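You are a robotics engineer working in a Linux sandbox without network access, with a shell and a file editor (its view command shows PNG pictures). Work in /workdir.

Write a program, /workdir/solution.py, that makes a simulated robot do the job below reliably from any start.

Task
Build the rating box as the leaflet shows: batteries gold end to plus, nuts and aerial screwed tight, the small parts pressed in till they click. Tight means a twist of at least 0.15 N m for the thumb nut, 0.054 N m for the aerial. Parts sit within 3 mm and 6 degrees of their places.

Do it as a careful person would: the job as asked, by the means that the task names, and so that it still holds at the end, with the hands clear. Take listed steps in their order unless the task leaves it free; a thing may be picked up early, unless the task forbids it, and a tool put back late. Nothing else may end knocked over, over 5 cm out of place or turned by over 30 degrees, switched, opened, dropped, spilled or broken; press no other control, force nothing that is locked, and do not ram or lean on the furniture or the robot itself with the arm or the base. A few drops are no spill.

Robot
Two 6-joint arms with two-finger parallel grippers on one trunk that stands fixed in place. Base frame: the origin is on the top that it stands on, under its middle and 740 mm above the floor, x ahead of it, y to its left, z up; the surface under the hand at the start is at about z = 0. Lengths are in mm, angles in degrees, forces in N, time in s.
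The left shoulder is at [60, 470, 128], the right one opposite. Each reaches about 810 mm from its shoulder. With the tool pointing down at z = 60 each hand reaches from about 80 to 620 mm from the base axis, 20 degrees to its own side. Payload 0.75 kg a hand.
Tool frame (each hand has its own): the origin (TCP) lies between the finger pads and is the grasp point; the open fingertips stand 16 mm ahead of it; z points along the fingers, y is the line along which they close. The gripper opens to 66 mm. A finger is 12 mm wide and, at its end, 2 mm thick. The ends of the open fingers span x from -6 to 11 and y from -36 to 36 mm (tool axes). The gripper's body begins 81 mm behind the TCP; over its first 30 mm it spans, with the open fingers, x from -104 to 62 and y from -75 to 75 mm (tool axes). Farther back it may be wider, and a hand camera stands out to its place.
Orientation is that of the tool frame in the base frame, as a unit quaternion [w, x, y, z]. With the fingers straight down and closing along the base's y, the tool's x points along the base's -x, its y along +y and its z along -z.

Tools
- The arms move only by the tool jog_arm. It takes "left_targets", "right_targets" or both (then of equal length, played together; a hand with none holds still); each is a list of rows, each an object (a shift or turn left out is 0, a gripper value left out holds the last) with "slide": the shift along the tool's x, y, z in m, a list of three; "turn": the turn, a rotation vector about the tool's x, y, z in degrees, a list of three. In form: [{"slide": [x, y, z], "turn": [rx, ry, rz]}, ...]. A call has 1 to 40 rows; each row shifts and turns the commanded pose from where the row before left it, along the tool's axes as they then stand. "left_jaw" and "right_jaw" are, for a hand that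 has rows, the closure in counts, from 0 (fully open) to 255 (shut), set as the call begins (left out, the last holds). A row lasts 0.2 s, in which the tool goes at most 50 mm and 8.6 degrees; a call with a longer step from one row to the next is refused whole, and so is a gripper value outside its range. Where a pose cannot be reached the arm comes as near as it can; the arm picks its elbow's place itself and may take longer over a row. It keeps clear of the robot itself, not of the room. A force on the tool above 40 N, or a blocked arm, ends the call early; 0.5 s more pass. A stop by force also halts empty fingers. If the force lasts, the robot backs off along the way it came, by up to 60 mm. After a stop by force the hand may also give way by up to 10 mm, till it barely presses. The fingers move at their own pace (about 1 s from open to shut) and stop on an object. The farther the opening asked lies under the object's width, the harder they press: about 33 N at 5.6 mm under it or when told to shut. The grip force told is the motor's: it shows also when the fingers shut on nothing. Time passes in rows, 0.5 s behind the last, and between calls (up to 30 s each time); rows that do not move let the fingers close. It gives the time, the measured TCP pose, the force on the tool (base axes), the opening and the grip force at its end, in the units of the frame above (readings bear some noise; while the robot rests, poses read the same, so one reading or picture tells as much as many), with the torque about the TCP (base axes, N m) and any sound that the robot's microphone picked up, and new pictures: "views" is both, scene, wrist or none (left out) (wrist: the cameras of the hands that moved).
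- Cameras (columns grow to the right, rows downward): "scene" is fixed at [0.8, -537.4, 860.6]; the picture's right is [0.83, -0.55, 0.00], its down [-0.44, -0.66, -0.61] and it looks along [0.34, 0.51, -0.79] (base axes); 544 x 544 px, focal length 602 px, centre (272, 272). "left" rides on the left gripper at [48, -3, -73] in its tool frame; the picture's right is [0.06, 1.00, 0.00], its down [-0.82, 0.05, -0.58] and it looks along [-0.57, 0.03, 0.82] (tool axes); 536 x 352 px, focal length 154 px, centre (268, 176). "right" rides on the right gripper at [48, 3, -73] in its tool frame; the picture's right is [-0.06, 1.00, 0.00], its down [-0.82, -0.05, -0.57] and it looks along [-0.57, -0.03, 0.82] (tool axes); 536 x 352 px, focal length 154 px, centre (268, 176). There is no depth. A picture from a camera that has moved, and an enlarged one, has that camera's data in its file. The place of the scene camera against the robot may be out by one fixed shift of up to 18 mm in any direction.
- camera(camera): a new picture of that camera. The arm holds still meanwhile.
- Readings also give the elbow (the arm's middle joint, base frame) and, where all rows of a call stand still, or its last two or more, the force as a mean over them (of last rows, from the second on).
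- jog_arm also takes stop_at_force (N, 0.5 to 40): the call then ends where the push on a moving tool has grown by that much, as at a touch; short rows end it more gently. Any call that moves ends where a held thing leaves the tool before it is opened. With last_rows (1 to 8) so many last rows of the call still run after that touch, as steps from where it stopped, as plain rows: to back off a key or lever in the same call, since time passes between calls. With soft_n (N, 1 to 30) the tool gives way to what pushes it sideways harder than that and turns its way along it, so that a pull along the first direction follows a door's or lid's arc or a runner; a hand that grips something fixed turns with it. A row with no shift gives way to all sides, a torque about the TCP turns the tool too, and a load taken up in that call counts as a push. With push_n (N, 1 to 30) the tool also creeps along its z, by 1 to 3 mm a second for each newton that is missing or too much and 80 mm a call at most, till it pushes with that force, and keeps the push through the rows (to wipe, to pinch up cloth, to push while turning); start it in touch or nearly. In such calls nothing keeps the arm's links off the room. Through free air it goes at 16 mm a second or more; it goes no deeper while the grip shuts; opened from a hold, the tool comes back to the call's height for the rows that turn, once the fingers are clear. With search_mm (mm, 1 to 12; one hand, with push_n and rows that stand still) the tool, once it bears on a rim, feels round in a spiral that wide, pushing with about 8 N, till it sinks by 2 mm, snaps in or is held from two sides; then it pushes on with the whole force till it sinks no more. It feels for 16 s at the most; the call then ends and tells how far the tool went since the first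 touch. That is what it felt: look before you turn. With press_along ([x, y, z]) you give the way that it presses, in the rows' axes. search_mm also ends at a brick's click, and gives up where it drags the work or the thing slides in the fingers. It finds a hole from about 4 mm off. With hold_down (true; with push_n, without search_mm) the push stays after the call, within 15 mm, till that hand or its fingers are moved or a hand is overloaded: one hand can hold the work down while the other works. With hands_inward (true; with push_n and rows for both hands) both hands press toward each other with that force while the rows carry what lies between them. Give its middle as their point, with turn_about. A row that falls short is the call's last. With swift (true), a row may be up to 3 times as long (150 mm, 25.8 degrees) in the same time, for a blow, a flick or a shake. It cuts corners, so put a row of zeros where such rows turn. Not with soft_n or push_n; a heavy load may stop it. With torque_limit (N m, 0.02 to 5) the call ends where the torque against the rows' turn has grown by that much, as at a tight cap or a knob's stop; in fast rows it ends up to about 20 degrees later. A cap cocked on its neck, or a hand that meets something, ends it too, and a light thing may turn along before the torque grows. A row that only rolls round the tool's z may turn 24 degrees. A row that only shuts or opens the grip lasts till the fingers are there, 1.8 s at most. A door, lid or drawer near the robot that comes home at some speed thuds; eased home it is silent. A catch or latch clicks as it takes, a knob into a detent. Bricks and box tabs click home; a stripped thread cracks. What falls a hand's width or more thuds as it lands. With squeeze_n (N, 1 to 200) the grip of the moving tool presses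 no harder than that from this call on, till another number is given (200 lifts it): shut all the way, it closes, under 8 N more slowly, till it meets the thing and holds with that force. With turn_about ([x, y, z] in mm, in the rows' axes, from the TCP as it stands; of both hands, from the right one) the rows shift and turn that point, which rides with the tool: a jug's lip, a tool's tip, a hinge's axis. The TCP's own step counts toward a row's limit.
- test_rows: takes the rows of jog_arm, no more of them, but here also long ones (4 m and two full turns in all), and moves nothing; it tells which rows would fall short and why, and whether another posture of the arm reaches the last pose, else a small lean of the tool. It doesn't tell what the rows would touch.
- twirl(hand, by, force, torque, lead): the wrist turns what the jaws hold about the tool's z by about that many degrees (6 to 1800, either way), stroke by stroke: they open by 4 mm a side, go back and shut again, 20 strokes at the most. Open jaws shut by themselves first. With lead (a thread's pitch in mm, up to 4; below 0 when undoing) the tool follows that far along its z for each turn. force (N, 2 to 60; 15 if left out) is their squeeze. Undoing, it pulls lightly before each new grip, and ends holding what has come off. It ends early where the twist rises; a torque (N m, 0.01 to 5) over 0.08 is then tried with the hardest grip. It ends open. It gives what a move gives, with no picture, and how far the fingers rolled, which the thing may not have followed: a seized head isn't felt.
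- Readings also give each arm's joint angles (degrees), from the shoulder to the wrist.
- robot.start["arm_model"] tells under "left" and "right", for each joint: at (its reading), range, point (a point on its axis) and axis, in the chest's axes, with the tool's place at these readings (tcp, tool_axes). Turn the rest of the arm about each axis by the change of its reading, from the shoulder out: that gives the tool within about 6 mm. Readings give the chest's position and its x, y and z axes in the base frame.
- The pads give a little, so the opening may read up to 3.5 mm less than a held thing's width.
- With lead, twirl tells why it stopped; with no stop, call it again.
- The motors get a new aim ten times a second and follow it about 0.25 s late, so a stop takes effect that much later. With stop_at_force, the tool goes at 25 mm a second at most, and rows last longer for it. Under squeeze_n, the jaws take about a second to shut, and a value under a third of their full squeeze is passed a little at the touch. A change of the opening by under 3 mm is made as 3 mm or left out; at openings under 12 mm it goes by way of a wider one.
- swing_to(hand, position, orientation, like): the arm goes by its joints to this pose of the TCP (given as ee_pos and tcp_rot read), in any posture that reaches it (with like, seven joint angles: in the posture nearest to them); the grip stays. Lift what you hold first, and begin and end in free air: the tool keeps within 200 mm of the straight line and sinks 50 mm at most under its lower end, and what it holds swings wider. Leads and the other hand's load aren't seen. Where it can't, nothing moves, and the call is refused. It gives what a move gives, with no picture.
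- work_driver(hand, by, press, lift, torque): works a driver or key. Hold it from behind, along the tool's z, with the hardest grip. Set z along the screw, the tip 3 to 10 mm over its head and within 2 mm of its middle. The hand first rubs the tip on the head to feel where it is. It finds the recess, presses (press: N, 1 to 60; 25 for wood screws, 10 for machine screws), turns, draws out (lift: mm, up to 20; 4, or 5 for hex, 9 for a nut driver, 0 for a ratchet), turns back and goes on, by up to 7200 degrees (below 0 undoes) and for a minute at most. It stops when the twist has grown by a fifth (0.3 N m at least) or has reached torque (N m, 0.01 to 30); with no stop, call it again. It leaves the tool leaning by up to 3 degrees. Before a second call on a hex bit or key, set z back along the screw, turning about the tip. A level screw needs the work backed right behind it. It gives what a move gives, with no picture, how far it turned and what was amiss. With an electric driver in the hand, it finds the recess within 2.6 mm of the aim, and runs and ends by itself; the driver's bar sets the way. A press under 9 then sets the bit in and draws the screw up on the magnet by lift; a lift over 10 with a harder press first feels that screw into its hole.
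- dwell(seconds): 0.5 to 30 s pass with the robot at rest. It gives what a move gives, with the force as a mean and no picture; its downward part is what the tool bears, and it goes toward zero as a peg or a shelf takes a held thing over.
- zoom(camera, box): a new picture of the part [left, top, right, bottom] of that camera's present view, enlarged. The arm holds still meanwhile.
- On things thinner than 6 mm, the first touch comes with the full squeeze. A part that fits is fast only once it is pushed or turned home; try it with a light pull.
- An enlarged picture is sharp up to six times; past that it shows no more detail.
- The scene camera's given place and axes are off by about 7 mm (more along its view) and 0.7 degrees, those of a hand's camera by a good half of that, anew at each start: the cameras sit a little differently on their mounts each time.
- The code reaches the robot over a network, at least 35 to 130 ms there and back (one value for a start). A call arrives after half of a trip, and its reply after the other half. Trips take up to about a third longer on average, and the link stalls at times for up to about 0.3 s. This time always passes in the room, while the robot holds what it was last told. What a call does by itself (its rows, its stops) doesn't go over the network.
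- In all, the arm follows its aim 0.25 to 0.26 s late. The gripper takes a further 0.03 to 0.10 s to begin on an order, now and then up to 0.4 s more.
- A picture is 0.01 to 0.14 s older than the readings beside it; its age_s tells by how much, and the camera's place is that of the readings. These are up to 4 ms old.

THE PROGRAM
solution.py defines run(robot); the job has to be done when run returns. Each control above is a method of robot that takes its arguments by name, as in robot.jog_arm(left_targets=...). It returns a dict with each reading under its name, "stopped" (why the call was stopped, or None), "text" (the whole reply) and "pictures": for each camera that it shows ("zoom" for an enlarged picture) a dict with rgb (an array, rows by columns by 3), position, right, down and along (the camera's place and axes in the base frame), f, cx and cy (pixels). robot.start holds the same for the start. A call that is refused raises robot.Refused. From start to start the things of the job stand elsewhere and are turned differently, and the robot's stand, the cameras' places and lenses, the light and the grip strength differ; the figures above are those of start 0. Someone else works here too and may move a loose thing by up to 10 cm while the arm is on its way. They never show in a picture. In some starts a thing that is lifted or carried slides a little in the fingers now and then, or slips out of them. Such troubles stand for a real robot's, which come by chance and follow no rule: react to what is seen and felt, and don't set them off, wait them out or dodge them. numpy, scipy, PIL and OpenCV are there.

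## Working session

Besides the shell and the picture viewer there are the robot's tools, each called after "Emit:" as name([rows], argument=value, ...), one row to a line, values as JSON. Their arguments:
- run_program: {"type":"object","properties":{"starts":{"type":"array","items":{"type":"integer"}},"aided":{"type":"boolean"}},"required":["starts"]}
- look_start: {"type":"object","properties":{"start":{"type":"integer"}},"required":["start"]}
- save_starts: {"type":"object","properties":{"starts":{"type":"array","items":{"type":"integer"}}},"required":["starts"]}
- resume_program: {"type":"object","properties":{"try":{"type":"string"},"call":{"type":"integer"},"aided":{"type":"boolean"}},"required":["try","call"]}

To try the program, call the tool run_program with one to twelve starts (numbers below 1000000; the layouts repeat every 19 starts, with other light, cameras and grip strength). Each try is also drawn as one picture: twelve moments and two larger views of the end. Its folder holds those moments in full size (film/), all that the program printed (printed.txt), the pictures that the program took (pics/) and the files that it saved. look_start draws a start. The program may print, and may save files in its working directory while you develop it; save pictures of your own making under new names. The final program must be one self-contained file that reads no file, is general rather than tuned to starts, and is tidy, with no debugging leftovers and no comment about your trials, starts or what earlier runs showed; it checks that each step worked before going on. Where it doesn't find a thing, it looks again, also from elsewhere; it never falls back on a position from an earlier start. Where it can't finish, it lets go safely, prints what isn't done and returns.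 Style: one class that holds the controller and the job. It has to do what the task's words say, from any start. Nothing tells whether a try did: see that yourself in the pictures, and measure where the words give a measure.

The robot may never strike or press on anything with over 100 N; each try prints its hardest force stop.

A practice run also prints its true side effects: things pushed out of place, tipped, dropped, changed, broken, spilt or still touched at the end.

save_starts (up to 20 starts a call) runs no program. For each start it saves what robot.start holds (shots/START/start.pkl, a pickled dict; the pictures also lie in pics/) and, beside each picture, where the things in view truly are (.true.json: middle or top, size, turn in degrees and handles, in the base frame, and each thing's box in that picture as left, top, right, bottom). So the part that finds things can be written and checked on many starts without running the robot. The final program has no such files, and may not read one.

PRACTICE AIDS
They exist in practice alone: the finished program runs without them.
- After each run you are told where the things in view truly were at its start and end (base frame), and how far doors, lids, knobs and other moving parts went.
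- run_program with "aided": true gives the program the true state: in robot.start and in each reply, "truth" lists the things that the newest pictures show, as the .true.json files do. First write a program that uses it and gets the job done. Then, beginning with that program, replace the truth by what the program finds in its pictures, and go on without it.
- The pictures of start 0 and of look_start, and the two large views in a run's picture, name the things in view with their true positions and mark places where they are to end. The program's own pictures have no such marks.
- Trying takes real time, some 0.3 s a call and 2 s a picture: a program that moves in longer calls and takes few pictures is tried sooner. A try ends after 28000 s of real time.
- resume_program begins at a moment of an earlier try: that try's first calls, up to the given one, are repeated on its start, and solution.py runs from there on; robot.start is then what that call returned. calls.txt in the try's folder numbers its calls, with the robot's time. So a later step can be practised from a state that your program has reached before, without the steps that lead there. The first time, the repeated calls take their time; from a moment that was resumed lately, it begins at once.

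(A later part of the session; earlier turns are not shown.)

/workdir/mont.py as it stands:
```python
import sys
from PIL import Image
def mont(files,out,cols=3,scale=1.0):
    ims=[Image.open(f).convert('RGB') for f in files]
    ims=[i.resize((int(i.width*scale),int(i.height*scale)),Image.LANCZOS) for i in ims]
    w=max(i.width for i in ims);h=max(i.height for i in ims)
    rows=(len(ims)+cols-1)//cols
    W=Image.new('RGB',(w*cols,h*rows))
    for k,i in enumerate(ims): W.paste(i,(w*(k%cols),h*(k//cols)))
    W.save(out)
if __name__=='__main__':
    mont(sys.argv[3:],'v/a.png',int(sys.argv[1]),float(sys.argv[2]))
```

View /workdir/v/a.png

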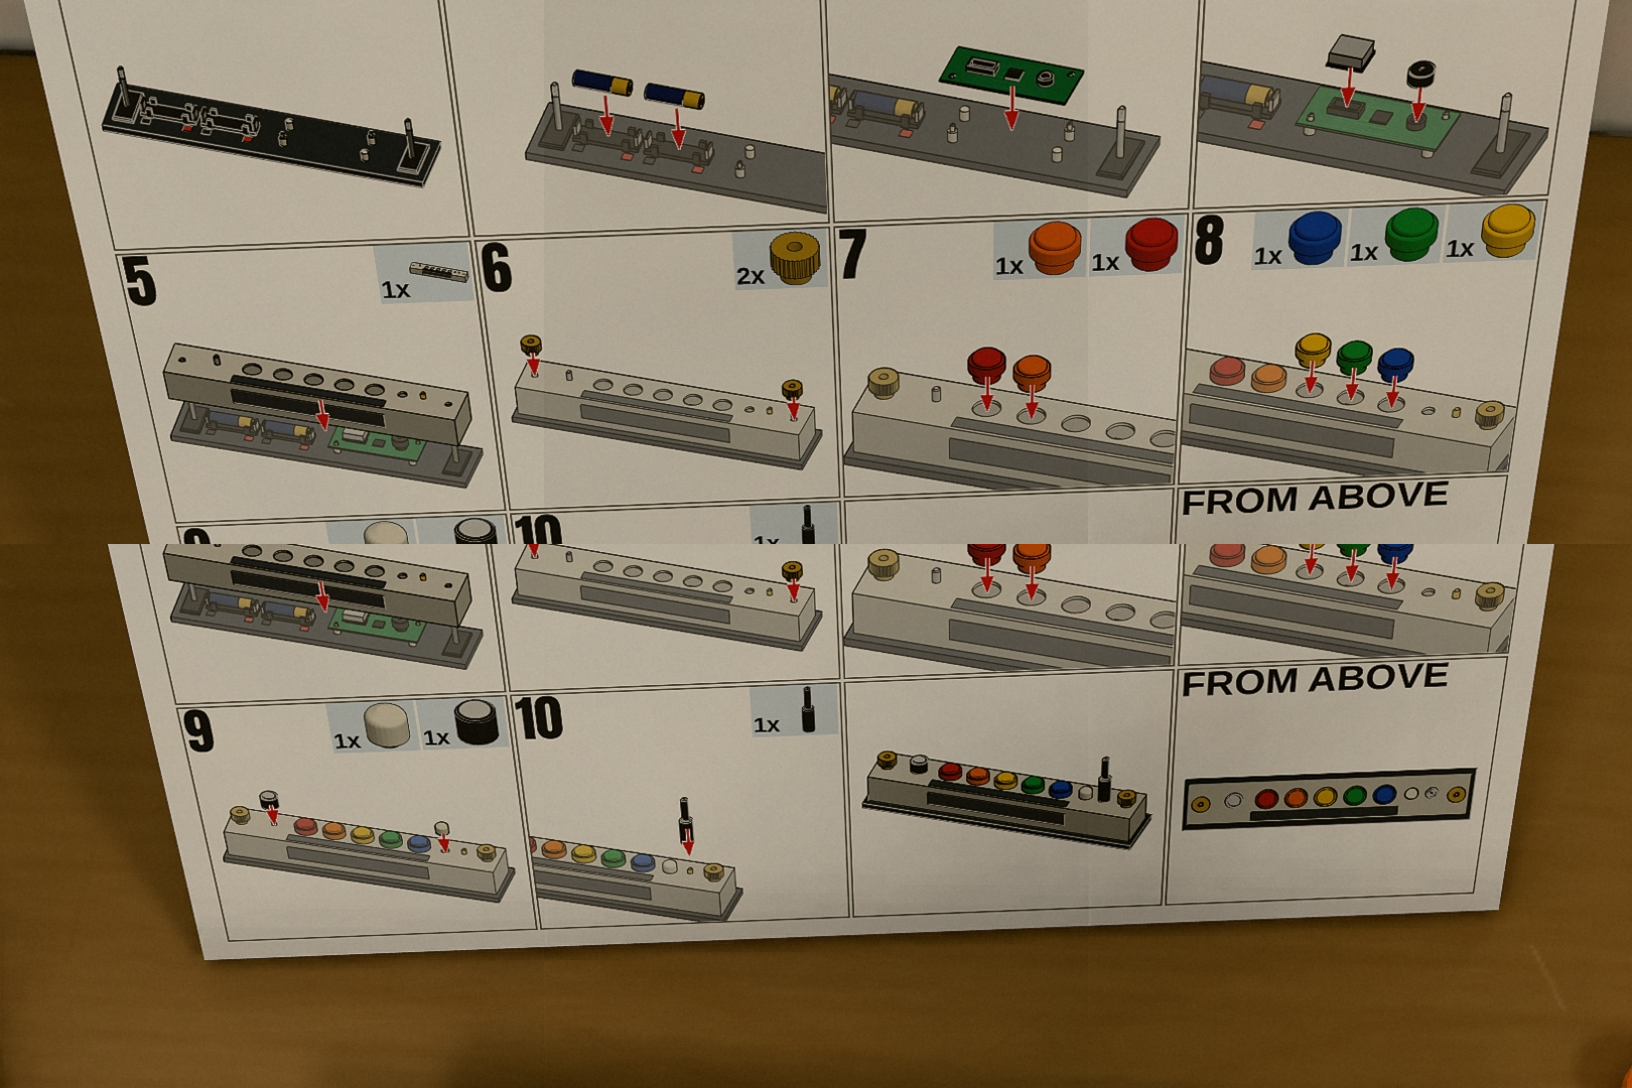

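```bash
cd /workdir; python3 mont.py 2 1 runs/004_start3/pics/0{09,10,11}_zoom.png runs/004_start3/pics/001_scene.png
```

```text
(no output)
```

View /workdir/v/a.png

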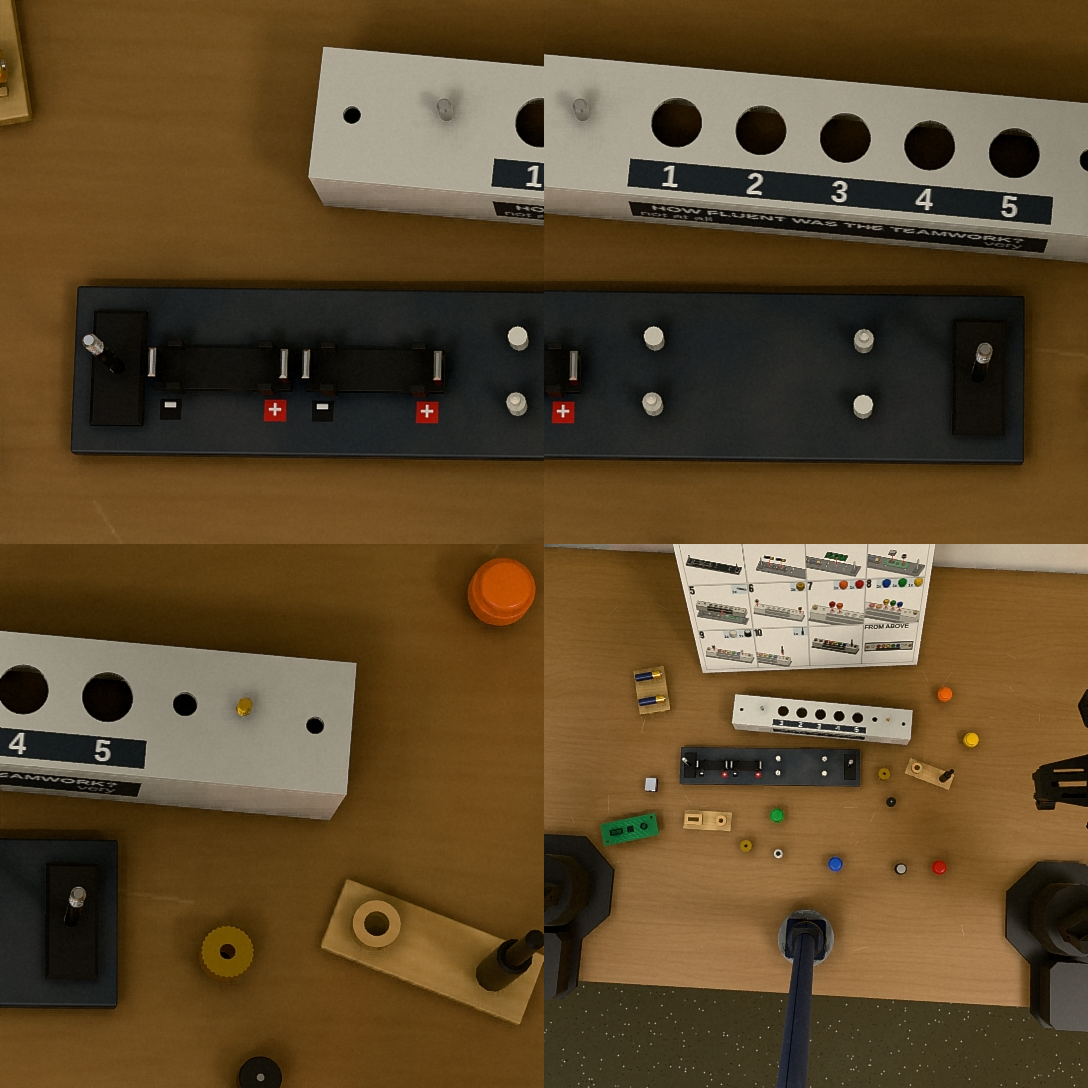

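View /workdir/runs/004_start3/film.png

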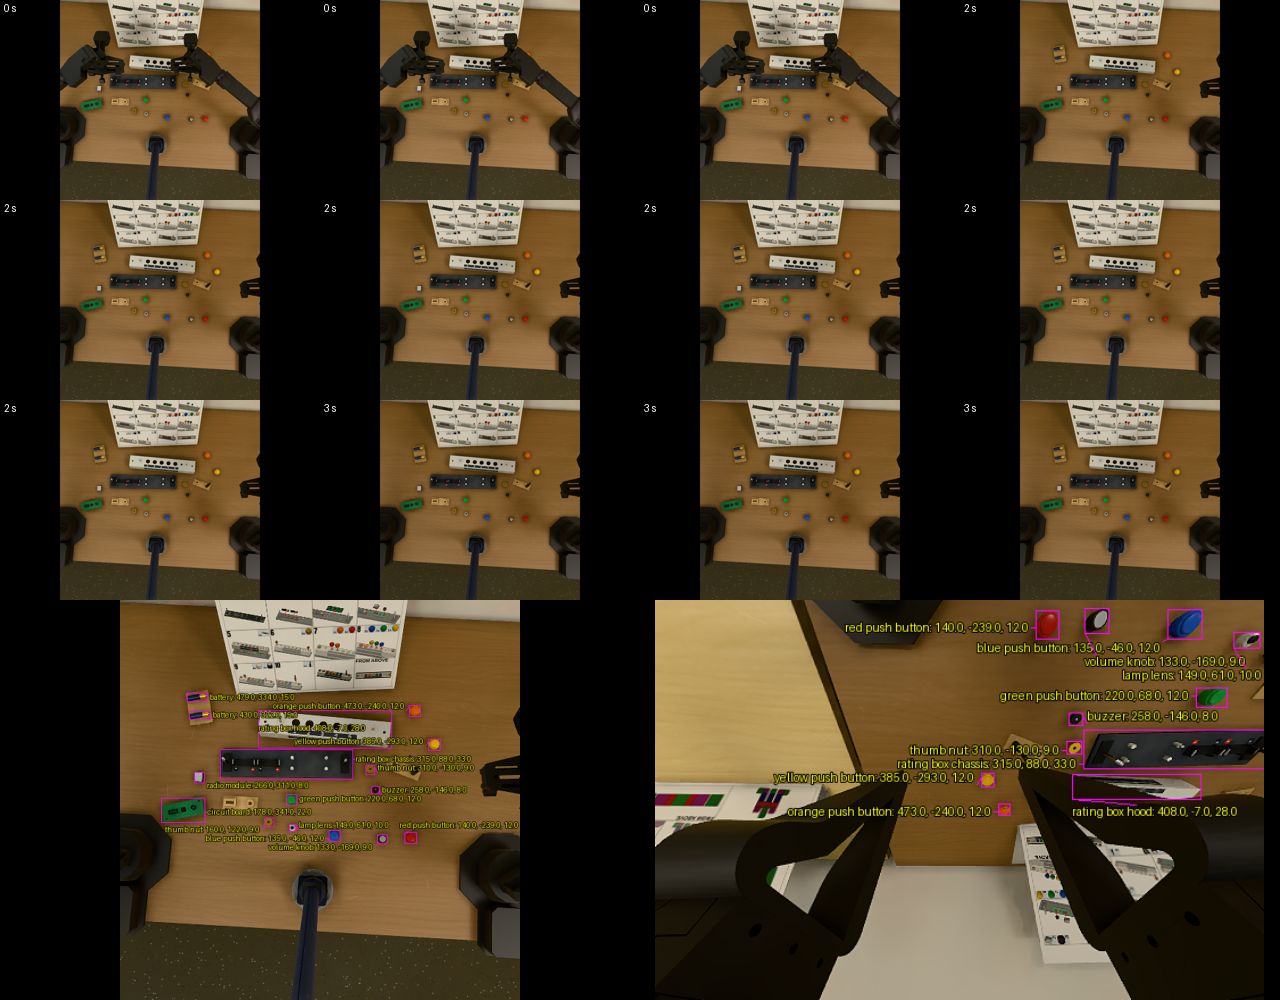

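```bash
cd /workdir; python3 -c "
import json,pickle
ab={'rating box chassis':'CH','circuit board':'PCB','rating box hood':'HD','battery':'bat','radio module':'rad','buzzer':'buz','thumb nut':'nut','volume knob':'knob','lamp lens':'lens'}
for s in range(19):
    d=json.load(open(f'shots/{s}/pics/000_scene.true.json'))
    print(s,' '.join('%s(%d,%d,%d|%d%s)'%(ab.get(t['name'],t['name'][:3].upper()),*t['centre'],t['yaw'],'/T%d'%t['tilt'] if t['tilt'] else '') if t['name'] in ('rating box chassis','circuit board','rating box hood','battery','radio module') else '%s(%d,%d%s)'%(ab.get(t['name'],t['name'][:3].upper()),*t['centre'][:2],'/T%d'%t['tilt'] if t['tilt'] else '') for t in d['things']))
"
```

```text
0 CH(363,20,33|-83) PCB(309,278,22|-78) HD(491,26,28|-88) bat(385,309,15|-77/T10) bat(434,320,15|-77/T10) rad(129,310,8|-27) buz(198,73) nut(132,98) nut(186,240) RED(260,-108) ORA(515,-377) YEL(415,-296) GRE(222,-285) BLU(436,-383) knob(228,-176) lens(249,43/T180)
1 CH(321,-67,33|-92) PCB(206,241,22|-110) HD(423,-17,28|-92) bat(361,235,15|-116/T10) bat(406,213,15|-116/T10) rad(489,126,8|-164) buz(241,7) nut(87,-34) nut(178,0) RED(247,-376) ORA(189,-159) YEL(204,-102) GRE(348,-508) BLU(468,-226) knob(418,-228) lens(276,-475/T180)
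2 CH(296,46,33|90) PCB(232,347,22|-108) HD(393,8,28|89) bat(373,258,15|-94/T10) bat(423,255,15|-94/T10) rad(356,328,8|180) buz(468,161) nut(134,-181) nut(282,-194) RED(337,-233) ORA(92,-297) YEL(410,-228) GRE(196,2) BLU(503,-268) knob(312,-350) lens(226,-312/T180)
3 CH(315,88,33|-88) PCB(178,341,22|-75) HD(408,-7,28|-92) bat(430,322,15|-77/T10) bat(479,334,15|-77/T10) rad(266,311,8|0) buz(258,-146) nut(310,-130) nut(160,122) RED(140,-239) ORA(473,-240) YEL(385,-293) GRE(220,68) BLU(135,-46) knob(133,-169) lens(149,61/T180)
4 CH(241,-2,33|-88) PCB(174,294,22|-122) HD(397,-5,28|-93) bat(286,302,15|-114/T10) bat(331,282,15|-114/T10) rad(117,-35,8|-144) buz(423,261) nut(47,130) nut(66,-76) RED(224,-254) ORA(386,-254) YEL(7,-115) GRE(161,-349) BLU(250,-361) knob(-3,119) lens(342,-34/T180)
5 CH(340,-39,33|-90) PCB(148,224,22|-124) HD(440,-80,28|-90) bat(349,230,15|-94/T10) bat(399,227,15|-94/T10) rad(220,-37,8|165) buz(328,163) nut(272,-309) nut(215,-150) RED(457,-400) ORA(87,-335) YEL(440,-312) GRE(277,-438) BLU(454,-471) knob(359,-387) lens(156,-61/T180)
6 CH(211,63,33|96) PCB(33,296,22|-67) HD(331,32,28|-92) bat(242,342,15|-107/T10) bat(290,327,15|-107/T10) rad(113,66,8|-152) buz(360,285) nut(77,-72) nut(84,-5) RED(213,-243) ORA(301,-370) YEL(290,-171) GRE(135,-305) BLU(78,-289) knob(261,-294) lens(372,-216/T180)
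7 CH(346,82,33|-96) PCB(307,442,22|-93) HD(479,155,28|92) bat(369,382,15|-87/T10) bat(419,384,15|-87/T10) rad(91,264,8|-21) buz(418,486) nut(164,205) nut(428,-171) RED(295,-329) ORA(488,-170) YEL(475,-80) GRE(332,-214) BLU(239,139) knob(242,-224) lens(230,-8/T180)
8 CH(327,-10,33|-89) PCB(170,259,22|-69) HD(447,-172,28|-77) bat(356,240,15|-89/T10) bat(406,241,15|-89/T10) rad(175,-135,8|-90) buz(283,234) nut(146,53) nut(477,122) RED(129,-174) ORA(274,-366) YEL(92,-341) GRE(44,-280) BLU(202,-49) knob(428,115) lens(86,-139/T180)
9 CH(315,-30,33|-90) PCB(248,297,22|-91) HD(422,10,28|-81) bat(318,273,15|-107/T10) bat(366,258,15|-107/T10) rad(452,258,8|-52) buz(157,-21) nut(287,-236) nut(242,-33) RED(144,-131) ORA(436,-230) YEL(294,-285) GRE(98,-254) BLU(469,-368) knob(356,-443) lens(218,-84/T180)
10 CH(360,-35,33|-95) PCB(228,239,22|-108) HD(511,-85,28|-89) bat(389,202,15|-59/T10) bat(432,228,15|-59/T10) rad(525,114,8|-43) buz(235,-88) nut(191,-180) nut(263,-149) RED(122,-274) ORA(321,-445) YEL(498,-367) GRE(275,-391) BLU(555,-402) knob(253,-340) lens(381,-384/T180)
11 CH(311,-77,33|-92) PCB(135,97,22|-105) HD(440,-80,28|-90) bat(350,158,15|-100/T10) bat(399,149,15|-100/T10) rad(196,-64,8|-127) buz(192,256) nut(385,39) nut(311,-388) RED(346,-316) ORA(571,-345) YEL(424,-387) GRE(269,-498) BLU(212,-184) knob(217,-446) lens(119,-230/T180)
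12 CH(354,19,33|-94) PCB(182,265,22|-107) HD(459,56,28|-89) bat(372,340,15|-104/T10) bat(421,328,15|-104/T10) rad(323,267,8|176) buz(208,403) nut(170,57) nut(243,43) RED(197,-128) ORA(534,-307) YEL(452,-302) GRE(428,-200) BLU(310,-309) knob(237,-338) lens(246,-2/T180)
13 CH(273,67,33|-91) PCB(192,282,22|-94) HD(414,-116,28|98) bat(364,313,15|-84/T10) bat(414,317,15|-84/T10) rad(132,-113,8|94) buz(199,-122) nut(171,46) nut(99,-180) RED(191,-16) ORA(289,-273) YEL(299,-215) GRE(427,94) BLU(216,-298) knob(203,150) lens(351,-50/T180)
14 CH(362,137,33|-88) PCB(207,428,22|-95) HD(485,165,28|89) bat(426,419,15|-119/T10) bat(470,395,15|-119/T10) rad(191,107,8|126) buz(109,41) nut(85,182) nut(250,17) RED(208,-289) ORA(384,-112) YEL(538,-166) GRE(466,-160) BLU(326,-80) knob(105,-61) lens(273,-51/T180)
15 CH(340,-32,33|92) PCB(247,323,22|-69) HD(440,70,28|-90) bat(326,287,15|-95/T10) bat(375,283,15|-95/T10) rad(474,340,8|121) buz(497,38) nut(90,-51) nut(139,268) RED(504,-170) ORA(259,-126) YEL(149,-157) GRE(394,-284) BLU(206,15) knob(153,-300) lens(217,113/T180)
16 CH(265,20,33|-90) PCB(167,269,22|-61) HD(379,-244,28|91) bat(399,282,15|-68/T10) bat(446,300,15|-68/T10) rad(362,-20,8|-154) buz(274,296) nut(194,27) nut(185,-101) RED(111,-239) ORA(273,-309) YEL(166,-260) GRE(304,-244) BLU(205,-190) knob(427,84) lens(146,-9/T180)
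17 CH(359,139,33|-101) PCB(275,411,22|-77) HD(480,79,28|-90) bat(391,404,15|-83/T10) bat(440,410,15|-83/T10) buz(296,509) nut(202,-117) nut(338,378) RED(188,-328) ORA(561,-127) YEL(247,-236) GRE(395,-293) BLU(180,-47) knob(271,-162) lens(247,86/T180) AER(333,-141)
18 CH(361,-28,33|97) PCB(174,254,22|-88) HD(481,40,28|-91) bat(461,303,15|-67/T10) bat(507,323,15|-67/T10) rad(250,-88,8|-166) buz(269,313) nut(335,267) nut(422,-248) RED(540,-329) ORA(92,-71) YEL(256,-324) GRE(490,-213) BLU(165,32) knob(131,-256) lens(368,-466/T180)
```

```bash
cd /workdir; cat > lib0.py <<'EOF'
import numpy as np, time, pickle, json
from scipy.spatial.transform import Rotation as Rot
np.set_printoptions(precision=2,suppress=True,linewidth=160)
def Rq(q): return Rot.from_quat([q[1],q[2],q[3],q[0]]).as_matrix()
def rv(v): return Rot.from_rotvec(np.radians(v)).as_matrix()
def lg(R): return np.degrees(Rot.from_matrix(R).as_rotvec())
R0=np.diag([-1.,1,-1])
def down(yaw=0,pitch=0): return rv([0,0,yaw])@R0@rv([0,pitch,0])
def proj(c,p):
    d=np.array(p,float)-c['position']
    return np.array([c['cx']+c['f']*(d@c['right'])/(d@c['along']), c['cy']+c['f']*(d@c['down'])/(d@c['along'])])
class B:
    def __init__(s,robot):
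        s.r=robot; s.last=robot.start; s.log=[]
        s.cmd={h:list(s.pose(h)) for h in ('left','right')}
    def pose(s,h): return np.array(s.last[h+'_ee_pos']),Rq(s.last[h+'_tcp_rot'])
    def call(s,name,**k):
        t=time.time(); r=getattr(s.r,name)(**k)
        if 'left_ee_pos' in r: s.last=r
        s.log.append((name,{a:b for a,b in k.items() if 'targets' not in a},{a:b for a,b in r.items() if a not in('pictures','truth')},time.time()-t))
        return r
    def rows(s,h,p,R,v=40,w=8,n=None):
        p0,Ra=s.cmd[h]; d=p-p0; a=lg(Ra.T@R)
        n=n or int(max(1,np.ceil(np.linalg.norm(d)/v),np.ceil(np.linalg.norm(a)/w)))
        out=[];Rc=Ra
        for i in range(n):
            out.append({'slide':list(map(float,Rc.T@d/n/1000)),'turn':list(map(float,a/n))}); Rc=Rc@rv(a/n)
        s.cmd[h]=[np.array(p,float),R]
        return out
    def cmdto(s,h,p,R,v=40,w=8,n=None,**k):
        return s.call('jog_arm',**{h+'_targets':s.rows(h,np.array(p,float),R,v,w,n)},**k)
    def go(s,h,p,R,it=2,**k):
        p=np.array(p,float)
        for i in range(it):
            q,Q=s.pose(h); c,C=s.cmd[h]
            r=s.cmdto(h,c+p-q,R@Q.T@C,**k)
        q,Q=s.pose(h)
        return q-p,lg(Q@R.T)
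    def save(s): pickle.dump(s.log,open('log.pkl','wb'))
EOF
cat > solution.py <<'EOF'
import sys; sys.path.insert(0,'/workdir')
from lib0 import *
import os
def run(robot):
    print(os.getcwd())
    b=B(robot)
    b.go('right',[250,-400,280],down())
    h='left'
    print(b.go(h,[300,100,130],down(),it=1))
    for i in range(4): print(b.go(h,[300,100,130],down(),it=1), b.last['left_wrist_force'])
    for ax in range(3):
        for step,n in ((1,6),(-1,8),(0.5,8)):
            out=[]
            for i in range(n):
                q0,_=b.pose(h); c,C=b.cmd[h]
                b.cmdto(h,c+np.eye(3)[ax]*step,C)
                out.append(b.pose(h)[0]-q0)
            print(ax,step,np.array(out).T.round(1).tolist())
    q0,_=b.pose(h); r=b.call('dwell',seconds=3); print('dwell',b.pose(h)[0]-q0); print(r['text'])
    print(np.mean([l[3] for l in b.log]))
    b.save()
EOF
```

```text
(no output)
```

Emit:
run_program(starts=[3])

```text
start 3: the program ran to its end; ended at 64 s after 74 calls; force stops 0; side effects: none; picture: runs/005_start3/film.png
truly, at the start (base frame, mm): rating box chassis middle [315.0, 88.0, 33.0], turned -88.0 degrees; circuit board middle [178.0, 341.0, 22.0], turned -75.0 degrees; rating box hood middle [408.0, -7.0, 28.0], turned -92.0 degrees; battery middle [430.0, 322.0, 15.0], turned -77.0 degrees; battery middle [479.0, 334.0, 15.0], turned -77.0 degrees; radio module middle [266.0, 311.0, 8.0], turned 0.0 degrees; buzzer middle [258.0, -146.0, 8.0], turned -137.0 degrees; thumb nut middle [310.0, -130.0, 9.0], turned 48.0 degrees; thumb nut middle [160.0, 122.0, 9.0], turned 67.0 degrees; red push button middle [140.0, -239.0, 12.0], turned -126.0 degrees; orange push button middle [473.0, -240.0, 12.0], turned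 63.0 degrees; yellow push button middle [385.0, -293.0, 12.0], turned 105.0 degrees; green push button middle [220.0, 68.0, 12.0], turned -22.0 degrees; blue push button middle [135.0, -46.0, 12.0], turned 28.0 degrees; volume knob middle [133.0, -169.0, 9.0], turned -47.0 degrees; lamp lens middle [149.0, 61.0, 10.0], turned 150.0 degrees
truly, at the end (base frame, mm): rating box chassis middle [315.0, 88.0, 33.0], turned -88.0 degrees; circuit board middle [178.0, 341.0, 22.0], turned -75.0 degrees; rating box hood middle [408.0, -7.0, 28.0], turned -92.0 degrees; battery middle [430.0, 322.0, 15.0], turned -77.0 degrees; battery middle [479.0, 334.0, 15.0], turned -77.0 degrees; radio module middle [266.0, 311.0, 8.0], turned 0.0 degrees; buzzer middle [258.0, -146.0, 8.0], turned -137.0 degrees; thumb nut middle [310.0, -130.0, 9.0], turned 48.0 degrees; thumb nut middle [160.0, 122.0, 9.0], turned 67.0 degrees; red push button middle [140.0, -239.0, 12.0], turned -126.0 degrees; orange push button middle [473.0, -240.0, 12.0], turned 63.0 degrees; yellow push button middle [385.0, -293.0, 12.0], turned 105.0 degrees; green push button middle [220.0, 68.0, 12.0], turned -22.0 degrees; blue push button middle [135.0, -46.0, 12.0], turned 28.0 degrees; volume knob middle [133.0, -169.0, 9.0], turned -47.0 degrees; lamp lens middle [149.0, 61.0, 10.0], turned 150.0 degrees
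/workdir/runs/005_start3
(array([2.7, 2.7, 2.4]), array([-0.11, -0.23,  0.  ]))
(array([ 0.7, -0.4, -1.2]), array([-0.11, -0.23,  0.11])) [0.1, 1.6, 0.4]
(array([-0.6,  1.1, -2.4]), array([0.57, 0.46, 0.23])) [-1.0, 2.7, -1.6]
(array([ 0. , -0.7, -1.6]), array([0.23, 0.11, 0.11])) [-0.4, 0.2, -0.5]
(array([ 0. , -0.7, -1.5]), array([0.23, 0.11, 0.11])) [-0.5, -0.1, -0.9]
0 1 [[-0.1, -0.1, 0.1, 0.1, 0.2, 0.7], [0.0, 0.1, -0.3, -0.2, -0.3, -0.9], [0.1, 0.1, 1.0, 0.1, 0.6, 0.9]]
0 -1 [[0.6, 0.2, 0.0, 0.1, -0.3, -1.0, -0.3, -1.2], [-0.7, -0.2, 0.0, -0.1, 0.2, 0.2, 0.1, 0.0], [0.1, -0.1, 0.0, 0.0, -0.5, -0.8, -0.1, -1.3]]
0 0.5 [[-0.1, 0.0, -0.1, -0.1, 0.0, -0.1, 0.0, 0.0], [0.0, 0.0, 0.0, 0.0, -0.1, 0.1, 0.1, -0.1], [0.0, 0.0, 0.1, 0.0, 0.1, 0.1, 0.1, 0.1]]
1 1 [[0.1, 0.1, 0.0, -0.5, -0.1, -0.3], [-0.1, 0.0, 0.1, 0.6, 0.3, 2.0], [0.0, -0.4, 0.0, -0.8, -0.4, -0.8]]
1 -1 [[0.0, -0.1, 0.0, 0.2, 0.5, 0.2, 0.4, 0.7], [0.1, 0.4, -0.1, 0.2, -1.1, -0.3, -0.9, -0.9], [0.0, 0.1, 0.2, 0.7, 1.3, 0.4, 1.7, 0.5]]
1 0.5 [[0.1, 0.0, 0.0, 0.0, 0.0, 0.1, -0.1, -0.2], [-0.1, -0.1, -0.1, 0.0, 0.1, -0.1, 0.0, 0.2], [0.0, 0.1, 0.0, 0.0, 0.0, -0.1, -0.1, -0.9]]
2 1 [[0.0, -0.5, -0.2, -0.2, -0.3, 0.0], [0.1, 0.8, 0.4, 0.8, 0.4, 0.1], [0.0, -0.1, 0.0, 0.2, 0.2, 0.2]]
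2 -1 [[0.0, 0.1, 0.1, 0.5, 0.4, 0.5, 0.2, 0.1], [0.0, -0.4, -0.1, -0.6, -0.5, -0.6, -0.3, -0.2], [0.1, 0.2, 0.1, 0.2, 0.0, 0.0, -0.2, -0.1]]
2 0.5 [[0.0, 0.0, -0.1, -0.4, -0.1, -0.1, -0.1, -0.6], [0.1, 0.1, 0.2, 0.5, 0.1, 0.3, 0.1, 0.4], [-0.2, -0.1, 0.0, -0.2, 0.0, 0.0, 0.0, 0.0]]
dwell [ 0.1 -0.1  0.4]
time_s: 64.4
left_ee_pos: [299.1, 99.0, 131.3]
left_tcp_rot: [0.002, 0.003, 1.0, -0.001]
left_wrist_force: [0.7, 1.4, -1.4]
left_mean force: [-0.07, -0.01, -0.49]
left_wrist_torque: [-0.02, -0.04, -0.01]
left_opening: 66.0
left_grip_force: 0.0
left_joint angles: [57.2, 17.7, 0.0, 84.8, -0.1, 77.4, 56.8]
left_elbow: [140.1, 346.1, 396.1]
right_ee_pos: [248.1, -401.7, 278.9]
right_tcp_rot: [-0.003, 0.001, 1.0, 0.0]
right_wrist_force: [-0.8, -0.7, 0.1]
right_mean force: [-0.11, 0.03, -0.08]
right_wrist_torque: [0.0, 0.0, 0.0]
right_opening: 66.0
right_grip_force: 0.2
right_joint angles: [19.8, -28.9, 0.0, 107.6, 0.1, 101.7, 19.9]
right_elbow: [-27.1, -500.9, 419.2]
chest position: [0.2, 0.1, 128.0]
chest axes: [[1.0, 0.0, 0.0], [0.0, 1.0, 0.0], [0.0, 0.0, 1.0]]
0.5770651875315486
```

```bash
cd /workdir; cat > kin.py <<'EOF'
from lib0 import *
def fk(q,side):
    # side=+1 left, -1 right ; q = 6 joint readings (deg)
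    R=rv([0,0,-side*q[0]]); p=np.array([60,470*side,128.0]); ax=[];pt=[]
    ax.append(np.array([0,0,-side*1.]));pt.append(p.copy())
    ax.append(R[:,1]);pt.append(p.copy())
    R=R@rv([0,q[1],0]); p=p+R@np.array([59.55,0,300])
    ax.append(R[:,1]);pt.append(p.copy())
    R=R@rv([0,q[2]-90,0]); p=p+R@np.array([300,0,0])
    ax.append(-side*R[:,0]);pt.append(p.copy())
    R=R@rv([-side*q[3],0,0])
    ax.append(R[:,1]);pt.append(p.copy())
    R=R@rv([0,q[4],0])
    ax.append(-side*R[:,0]);pt.append(p.copy())
    R=R@rv([-side*q[5],0,0]); p=p+R@np.array([199.7,0,0])
    R=R@np.array([[0,0,1.],[0,1,0],[-1,0,0]])
    J=np.array([np.r_[np.cross(a,p-c)*np.pi/180,a] for a,c in zip(ax,pt)]).T
    return p,R,J
def ik(p,R,q,side):
    q=np.array(q,float)
    for i in range(8):
        a,A,J=fk(q,side); q=q+np.linalg.solve(J,np.r_[p-a,lg(R@A.T)])
    return q
def jq(r,h): return np.delete(np.array(r[h+'_joint angles']),2)
EOF
python3 -c "
from kin import *
for s in range(0,19,4):
  r=pickle.load(open(f'shots/{s}/start.pkl','rb'))
  for h,sd in (('left',1),('right',-1)):
    p,R,J=fk(np.delete(r['arm_model'][h]['at'],2),sd); print(h,p-r[h+'_ee_pos']+np.array(r['chest position'])-[0,0,128],lg(R@Rq(r[h+'_tcp_rot']).T), np.array(r['arm_model'][h]['tcp'])+r['chest position']-r[h+'_ee_pos'])
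L=pickle.load(open('runs/005_start3/log.pkl','rb'))
for l in L[2:73:3]:
    r=l[2];p,R,J=fk(jq(r,'left'),1); print(jq(r,'left'),p-r['left_ee_pos'],r['left_wrist_force'],r['left_wrist_torque'])
"
```

```text
left [-0.23  0.05  0.01] [-0.07 -0.   -0.13] [-0.2  0.   0. ]
right [0.06 0.16 0.21] [0.04 0.11 0.12] [0.1 0.2 0.2]
left [-0.26 -0.13 -0.15] [-0.04  0.04 -0.04] [-0.2 -0.1 -0.1]
right [-0.13 -0.02 -0.08] [ 0.05  0.03 -0.  ] [ 0.   0.  -0.1]
left [ 0.01 -0.19  0.17] [ 0.01  0.06 -0.01] [ 0.1 -0.2  0.2]
right [ 0.06 -0.03  0.03] [0.06 0.01 0.07] [0.1 0.  0. ]
left [-0.43  0.27  0.2 ] [0.01 0.06 0.07] [-0.4  0.3  0.2]
right [-0.2   0.08  0.15] [0.04 0.02 0.05] [-0.1  0.1  0.1]
left [-0.1   0.39 -0.12] [-0.01  0.06 -0.02] [ 0.   0.4 -0.1]
right [0.12 0.08 0.01] [0.03 0.07 0.18] [0.2 0.  0. ]
[56.6 17.4 85.  -0.1 77.4 56.6] [-0.07 -0.04 -0.05] [0.1, 1.6, -0.2] [0.03, 0.02, -0.05]
[57.1 18.1 84.7  0.  77.4 57.1] [-0.1  -0.12  0.09] [-0.4, 0.2, -0.5] [0.04, 0.03, 0.01]
[57.1 18.1 84.6  0.  77.5 57.1] [ 0.16 -0.32  0.3 ] [-0.1, 0.4, -1.5] [-0.01, -0.02, 0.04]
[57.1 18.1 84.3  0.  77.8 56.8] [-0.06  0.2   0.13] [-0.6, 2.2, -0.5] [-0.03, -0.01, 0.03]
[57.1 18.1 84.1  0.  77.4 56.6] [-0.3   0.05  0.26] [-0.5, -0.2, 0.4] [0.01, 0.04, 0.03]
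[57.1 18.1 84.2  0.  77.2 56.7] [ 0.03 -0.25  0.25] [1.1, -1.4, 1.1] [0.05, 0.01, -0.01]
[57.4 18.1 84.7  0.  77.1 57. ] [-0.49 -0.15 -0.11] [2.2, -0.8, 1.8] [-0.02, 0.03, -0.06]
[57.4 18.  84.7 -0.1 77.1 57. ] [-0.    0.03  0.56] [-0.1, -1.8, 0.1] [-0.04, 0.03, -0.05]
[57.4 18.  84.7 -0.1 77.2 57. ] [0.01 0.32 0.36] [0.3, 0.4, -0.3] [-0.06, 0.01, 0.0]
[57.4 18.  84.7 -0.1 77.2 57. ] [-0.09  0.42  0.16] [0.9, -0.9, -0.1] [0.05, 0.02, 0.04]
[57.4 18.  85.  -0.1 77.  57. ] [-0.06  0.31 -0.17] [1.5, -2.5, 0.6] [0.02, -0.02, 0.05]
[57.3 17.7 85.6 -0.1 76.7 56.9] [ 0.03 -0.19  0.28] [1.8, -1.7, 0.0] [-0.01, 0.01, 0.02]
[57.3 17.7 85.4 -0.1 77.  56.8] [-0.12 -0.6   0.3 ] [-0.5, 1.6, -1.7] [0.01, 0.01, -0.02]
[57.3 17.7 84.8 -0.1 77.3 56.9] [-0.28  0.23 -0.04] [-1.8, 2.0, -1.6] [-0.01, -0.01, 0.01]
[57.3 17.9 84.4 -0.1 77.3 56.9] [-0.08 -0.23 -0.13] [-1.0, 1.3, -0.4] [-0.03, 0.0, 0.01]
[57.3 17.9 84.4 -0.1 77.3 56.9] [-0.08 -0.23 -0.13] [0.1, -0.2, 0.7] [0.02, 0.04, -0.01]
[57.3 17.9 84.6 -0.1 77.1 56.9] [-0.   -0.14 -0.05] [1.2, -2.0, -0.7] [0.02, 0.02, 0.04]
[57.3 17.8 84.7 -0.1 77.5 56.9] [-0.31  0.13  0.3 ] [-0.5, -1.8, -1.0] [-0.01, 0.02, 0.01]
[57.3 17.8 84.6 -0.1 78.  56.8] [-0.5  -0.09  0.22] [-0.1, -0.1, -0.6] [-0.02, -0.01, 0.03]
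[57.3 17.8 84.6 -0.1 77.9 56.8] [-0.51  0.11 -0.18] [-0.5, -1.0, -0.1] [0.02, 0.02, 0.05]
[57.2 17.8 84.6 -0.1 77.2 56.8] [ 0.06  0.18 -0.38] [1.0, -1.1, -0.1] [0.0, 0.06, -0.01]
[57.2 17.7 84.7 -0.1 76.8 56.8] [ 0.26 -0.2   0.39] [0.8, -1.6, 0.1] [-0.01, 0.02, 0.01]
[57.2 17.7 84.8 -0.1 77.  56.8] [ 0.13 -0.03  0.17] [-1.2, -0.4, 0.4] [-0.01, -0.01, 0.01]
[57.2 17.7 84.8 -0.1 77.2 56.8] [0.05 0.06 0.16] [-0.5, -1.1, 0.0] [0.01, -0.04, 0.06]
```

```bash
cd /workdir; cat > solution.py <<'EOF'
import sys; sys.path.insert(0,'/workdir')
from kin import *
def run(robot):
    b=B(robot)
    for h in b.cmd: b.cmd[h][1]=R0.copy()
    b.cmdto('right',[250,-400,280],down())
    h='left'
    D=[]
    def rec(tag):
        q=ik(*b.pose(h),jq(b.last,h),1); qc=ik(*b.cmd[h],q,1); D.append((tag,qc,q,b.last[h+'_wrist_force'],b.last[h+'_wrist_torque']))
    def toq(qs,hold=0):
        rows=[]
        for q in qs: rows+=b.rows(h,*fk(q,1)[:2])
        rows+=[{'slide':[0,0,0]}]*hold
        b.call('jog_arm',left_targets=rows)
    rng=np.random.default_rng(0)
    for P in ([300,100,130],[420,-120,130],[220,330,110]):
        b.cmdto(h,P,down()); rec('arrive')
        q0=ik(*b.cmd[h],jq(b.last,h),1)
        if P[0]==300:
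            q=q0.copy()
            for st,n in ((.25,8),(-.25,16),(.25,12)):
                for i in range(n):
                    q=q+st; toq([q]); rec('tri')
        for i in range(8):
            sg=rng.choice([-1,1],6)
            toq([q0+sg*2,q0+sg*2,q0+sg*1.5,q0+sg*1,q0+sg*.5,q0]); rec('appr%s'%sg)
            if i<2: b.call('dwell',seconds=2); rec('dwell')
        for i in range(4):
            sg=rng.choice([-1,1],6)
            toq([q0+sg*a for a in (1.5,1.5,-1.2,-1.2,1,1,-.8,-.8,.6,.6,-.5,-.5,.4,.4,-.3,-.3,.2,.2,0)]); rec('dith%s'%sg)
    pickle.dump(D,open('D.pkl','wb')); b.save()
EOF
```

```text
(no output)
```

Emit:
run_program(starts=[3])

```text
start 3: the program ran to its end; ended at 137 s after 82 calls; force stops 0; side effects: none; picture: runs/006_start3/film.png
truly, at the start (base frame, mm): rating box chassis middle [315.0, 88.0, 33.0], turned -88.0 degrees; circuit board middle [178.0, 341.0, 22.0], turned -75.0 degrees; rating box hood middle [408.0, -7.0, 28.0], turned -92.0 degrees; battery middle [430.0, 322.0, 15.0], turned -77.0 degrees; battery middle [479.0, 334.0, 15.0], turned -77.0 degrees; radio module middle [266.0, 311.0, 8.0], turned 0.0 degrees; buzzer middle [258.0, -146.0, 8.0], turned -137.0 degrees; thumb nut middle [310.0, -130.0, 9.0], turned 48.0 degrees; thumb nut middle [160.0, 122.0, 9.0], turned 67.0 degrees; red push button middle [140.0, -239.0, 12.0], turned -126.0 degrees; orange push button middle [473.0, -240.0, 12.0], turned 63.0 degrees; yellow push button middle [385.0, -293.0, 12.0], turned 105.0 degrees; green push button middle [220.0, 68.0, 12.0], turned -22.0 degrees; blue push button middle [135.0, -46.0, 12.0], turned 28.0 degrees; volume knob middle [133.0, -169.0, 9.0], turned -47.0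 degrees; lamp lens middle [149.0, 61.0, 10.0], turned 150.0 degrees
truly, at the end (base frame, mm): rating box chassis middle [315.0, 88.0, 33.0], turned -88.0 degrees; circuit board middle [178.0, 341.0, 22.0], turned -75.0 degrees; rating box hood middle [425.0, -71.0, 28.0], turned -91.0 degrees; battery middle [430.0, 322.0, 15.0], turned -77.0 degrees; battery middle [479.0, 334.0, 15.0], turned -77.0 degrees; radio module middle [266.0, 311.0, 8.0], turned 0.0 degrees; buzzer middle [258.0, -146.0, 8.0], turned -137.0 degrees; thumb nut middle [310.0, -130.0, 9.0], turned 48.0 degrees; thumb nut middle [160.0, 122.0, 9.0], turned 67.0 degrees; red push button middle [140.0, -239.0, 12.0], turned -126.0 degrees; orange push button middle [473.0, -240.0, 12.0], turned 63.0 degrees; yellow push button middle [385.0, -293.0, 12.0], turned 105.0 degrees; green push button middle [220.0, 68.0, 12.0], turned -22.0 degrees; blue push button middle [135.0, -46.0, 12.0], turned 28.0 degrees; volume knob middle [133.0, -169.0, 9.0], turned -47.0 degrees; lamp lens middle [149.0, 61.0, 10.0], turned 150.0 degrees
```

```bash
cd /workdir; python3 -c "
from kin import *
import glob
D=pickle.load(open(sorted(glob.glob('runs/*/D.pkl'))[-1],'rb'))
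for t,qc,q,f,m in D: print((q-qc),t.replace(' ','').replace('-1','-').replace('1','+'), f if t!='tri' else '')
"
```

```text
[-0.39  0.06 -0.07  0.    1.24 -0.74] arrive [-1.1, 0.6, 0.6]
[-0.4   0.06 -0.27 -0.17  1.02 -0.76] tri 
[-0.35  0.06 -0.44 -0.15  0.88 -0.77] tri 
[-0.32  0.17 -0.5  -0.24  1.12 -0.43] tri 
[-0.35 -0.02 -0.37 -0.2   0.87 -0.52] tri 
[-0.3   0.14 -0.6  -0.09  0.94 -0.44] tri 
[-0.23 -0.09 -0.47 -0.26  0.85 -0.39] tri 
[-0.32 -0.17 -0.15 -0.21  0.71 -0.55] tri 
[-0.36 -0.08 -0.44 -0.08  0.91 -0.67] tri 
[-0.06  0.2  -0.14  0.11  1.17 -0.37] tri 
[ 0.19  0.43  0.16  0.22  1.18 -0.2 ] tri 
[0.41 0.68 0.3  0.03 1.14 0.12] tri 
[ 0.47  0.96  0.39 -0.01  1.08  0.25] tri 
[0.36 1.2  0.06 0.31 1.32 0.12] tri 
[0.5  1.36 0.29 0.02 1.23 0.27] tri 
[ 0.48  1.33  0.3  -0.07  0.98  0.32] tri 
[ 0.47  1.21  0.26 -0.05  0.95  0.37] tri 
[ 0.41  1.5  -0.05  0.12  1.4   0.21] tri 
[0.51 1.4  0.16 0.03 1.27 0.27] tri 
[ 0.52  1.53  0.13 -0.19  1.36  0.37] tri 
[ 0.5   1.31  0.26 -0.01  1.05  0.37] tri 
[ 0.55  1.51  0.18 -0.02  1.23  0.47] tri 
[ 0.62  1.38  0.31 -0.02  1.13  0.71] tri 
[0.47 1.55 0.02 0.03 1.28 0.02] tri 
[ 0.68  1.39  0.27 -0.04  1.17  0.29] tri 
[ 0.26  1.2  -0.17 -0.21  0.94 -0.14] tri 
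[ 0.06  0.86 -0.27 -0.27  0.77 -0.27] tri 
[-0.18  0.58 -0.22 -0.1   0.67 -0.59] tri 
[-0.19  0.34 -0.49 -0.27  0.91 -0.5 ] tri 
[-0.19  0.13 -0.09 -0.22  0.75 -0.22] tri 
[-0.2  -0.13 -0.24 -0.31  0.79 -0.27] tri 
[-0.23 -0.08 -0.17 -0.21  0.84 -0.36] tri 
[-0.29  0.02 -0.15 -0.19  0.83 -0.36] tri 
[-0.35  0.22 -0.31 -0.14  1.06 -0.6 ] tri 
[-0.22  0.   -0.26 -0.24  0.69 -0.5 ] tri 
[-0.33  0.06 -0.36 -0.12  0.9  -0.7 ] tri 
[-0.04 -0.1  -0.32 -0.48  0.71 -0.04] tri 
[ 0.35  1.21  0.68 -0.04  0.69 -0.56] appr[+++---] [-0.2, 0.9, -1.5]
[ 0.31  1.03  0.71 -0.01  0.58 -0.49] dwell [-0.3, -1.0, -1.2]
[-0.31  0.1  -0.51  0.07  1.13  0.36] appr[---+++] [0.1, -1.0, 1.1]
[-0.28  0.03 -0.2   0.07  0.9   0.05] dwell [-0.3, -0.6, 1.0]
[0.28 1.36 0.37 0.37 1.09 0.19] appr[++++++] [0.3, 0.0, -2.3]
[ 0.39  1.15 -0.24  0.12  0.8  -0.44] appr[++-++-] [2.0, -2.8, 0.1]
[-0.41  1.48  0.12 -0.13  1.32  0.19] appr[-++-++] [0.2, -0.1, 0.0]
[ 0.38 -0.11 -0.26  0.07  0.69  0.25] appr[+--+-+] [-0.3, 0.0, 1.0]
[-0.23  0.23 -0.75 -0.19  1.22 -0.54] appr[------] [0.2, -0.6, 1.0]
[-0.35 -0.14 -0.32  0.1   0.93  0.31] appr[---+++] [-0.2, 0.2, 1.1]
[ 0.12  0.64  0.19 -0.23  1.2  -0.05] dith[-++--+] [-0.6, 1.1, -1.0]
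[ 0.09  0.63 -0.1  -0.11  0.9  -0.12] dith[++-+++] [0.1, -0.7, 0.8]
[ 0.01  0.52  0.05 -0.18  0.95 -0.18] dith[+++-+-] [-0.4, 0.2, 0.0]
[-0.12  0.61  0.07  0.02  0.97 -0.24] dith[++++--] [0.5, 0.5, -0.4]
[  -0.78  346.4  -696.77   -0.07  352.62   -0.92] arrive [-0.5, 1.5, -0.4]
[ -1.12 -25.69  43.7    0.2  -16.81  -0.62] appr[--++-+] [-0.3, 1.5, 0.9]
[ -1.12 -25.68  43.64   0.27 -16.86  -0.65] dwell [-1.6, 1.9, 0.2]
[ -0.41 -25.54  43.64   0.13 -16.8   -1.38] appr[+-++--] [-1.5, 1.3, -1.0]
[ -0.44 -25.49  43.52   0.13 -16.73  -1.3 ] dwell [-0.3, 2.1, -1.0]
[ -0.36 -24.42  43.83  -0.17 -16.8   -1.22] appr[+++-+-] [0.1, -0.5, -0.7]
[ -1.04 -24.43  43.08  -0.32 -16.67  -0.47] appr[-+--++] [1.0, -1.6, -0.5]
[ -1.02 -25.8   42.96  -0.03 -16.9   -0.44] appr[---+-+] [0.2, 0.4, 0.6]
[ -1.08 -25.81  43.67   0.08 -17.13  -1.23] appr[--++--] [-1.3, 1.4, 0.5]
[ -0.25 -25.62  43.72  -0.37 -16.69  -0.93] appr[+-+-+-] [-2.0, 2.6, -0.6]
[ -0.45 -24.31  43.66  -0.23 -16.64  -1.17] appr[+++-+-] [0.1, -0.3, -1.3]
[ -0.64 -25.03  43.33  -0.16 -16.77  -0.71] dith[+-+-+-] [-0.4, -0.1, -0.8]
[ -0.59 -25.08  43.33  -0.33 -16.68  -0.82] dith[+++-++] [-0.4, 0.1, -0.3]
[ -0.54 -25.19  43.47  -0.17 -17.16  -0.71] dith[+-++--] [0.0, 0.3, 0.0]
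[ -0.51 -25.1   43.48  -0.09 -16.95  -0.71] dith[+-++++] [-0.7, 0.4, 0.3]
[-23.14 -25.76  13.54   0.04  12.33 -23.03] arrive [0.5, -0.4, 0.8]
[-23.64 -26.07  13.55   0.19  12.34 -23.9 ] appr[---+--] [0.8, 0.6, 1.7]
[-23.7  -26.04  13.62   0.15  12.49 -23.96] dwell [0.3, -0.8, 0.4]
[-23.81 -26.1   14.42   0.13  12.48 -23.95] appr[--++-+] [-0.8, 1.6, -1.1]
[-23.61 -26.09  14.34  -0.01  12.47 -23.72] dwell [-1.3, 1.2, -0.4]
[-22.75 -25.61  13.68  -0.3   12.51 -22.92] appr[++--++] [0.7, -0.7, 0.7]
[-23.55 -26.04  13.5   -0.07  12.32 -23.54] appr[---+-+] [0.0, 0.7, 0.7]
[-23.85 -25.84  13.37   0.26  12.51 -23.55] appr[---+++] [0.1, -0.4, 1.0]
[-22.9  -25.96  13.59  -0.    12.37 -23.13] appr[++---+] [0.2, 0.0, 0.8]
[-20.26 -25.78  15.7   -0.34  14.23 -22.37] appr[+++++-] [0.5, 0.8, 0.2]
[-20.67 -25.6   15.75  -0.23  14.32 -22.34] appr[-+-+++] [1.7, -0.1, 0.2]
[-21.33 -25.73  15.79  -0.07  14.33 -23.15] dith[--++-+] [-0.1, -1.6, 0.6]
[-22.14 -25.03  15.6   -0.39  13.06 -23.89] dith[-+----] [1.6, 0.0, 0.7]
[-21.67 -25.55  15.71  -0.35  13.47 -23.09] dith[++-++-] [-0.8, -0.7, 0.8]
[-21.72 -25.55  15.73  -0.35  13.45 -23.14] dith[-++--+] [0.0, -1.7, 1.1]
```

```bash
cd /workdir; cat > solution.py <<'EOF'
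import sys; sys.path.insert(0,'/workdir')
from kin import *
def run(robot):
    b=B(robot)
    for h in b.cmd: b.cmd[h][1]=R0.copy()
    b.cmdto('right',[250,-450,280],down())
    P=[]
    def shot(h,pt,z=5,full=True):
        if full:
            r=b.call('camera',camera=h); c=r['pictures'][h]; shot.c=c; P.append((h,'full',dict(b.last,pictures=None,truth=None),c))
        c=shot.c
        if pt is None: return
        u,v=proj(c,pt); w,hh=268/z,176/z
        u=np.clip(u,w,536-w); v=np.clip(v,hh,352-hh)
        r=b.call('zoom',camera=h,box=[int(u-w),int(v-hh),int(u+w),int(v+hh)]); P.append((h,'zoom',dict(b.last,pictures=None,truth=None),r['pictures']['zoom']))
    def look(h,pt,yaw,dist,pitch=0,z=3):
        R=down(yaw,pitch); p=np.array(pt)-R@(np.array([48,0,-73])+dist*np.array([-.35,0,.94]))
        q=b.cmd[h][0].copy(); q[2]=max(q[2],p[2],130)
        b.cmdto(h,q,b.cmd[h][1]); b.cmdto(h,[p[0],p[1],q[2]],R); b.cmdto(h,p,R); b.go(h,p,R,it=1); shot(h,pt,z)
    h='left'
    look(h,[455,328,15],0,140,z=2.5)   # batteries
    look(h,[455,328,15],-80,140,z=2.5)
    look(h,[266,311,8],-20,125,z=4)   # radio
    look(h,[178,341,22],-10,130,z=2)
    look(h,[178,341,22],-80,130,z=2)
    look(h,[149,61,10],-60,125,z=4)  # lens
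    look(h,[160,122,9],-60,125,z=4)  # nut
    look(h,[220,68,12],-60,125,z=4)  # button
    look(h,[312,200,10],0,160,z=2.5)  # holder
    look(h,[312,160,10],-70,170,z=2.5)
    b.cmdto(h,[300,350,250],down())
    h='right'
    look(h,[258,-146,8],40,125,z=4)
    look(h,[133,-169,9],40,125,z=4)
    look(h,[300,-250,25],20,165,z=2)
    look(h,[318,-10,15],30,170,z=2)
    look(h,[404,-130,45],30,130,z=2)
    pickle.dump(P,open('P.pkl','wb')); b.save()
EOF
```

```text
(no output)
```

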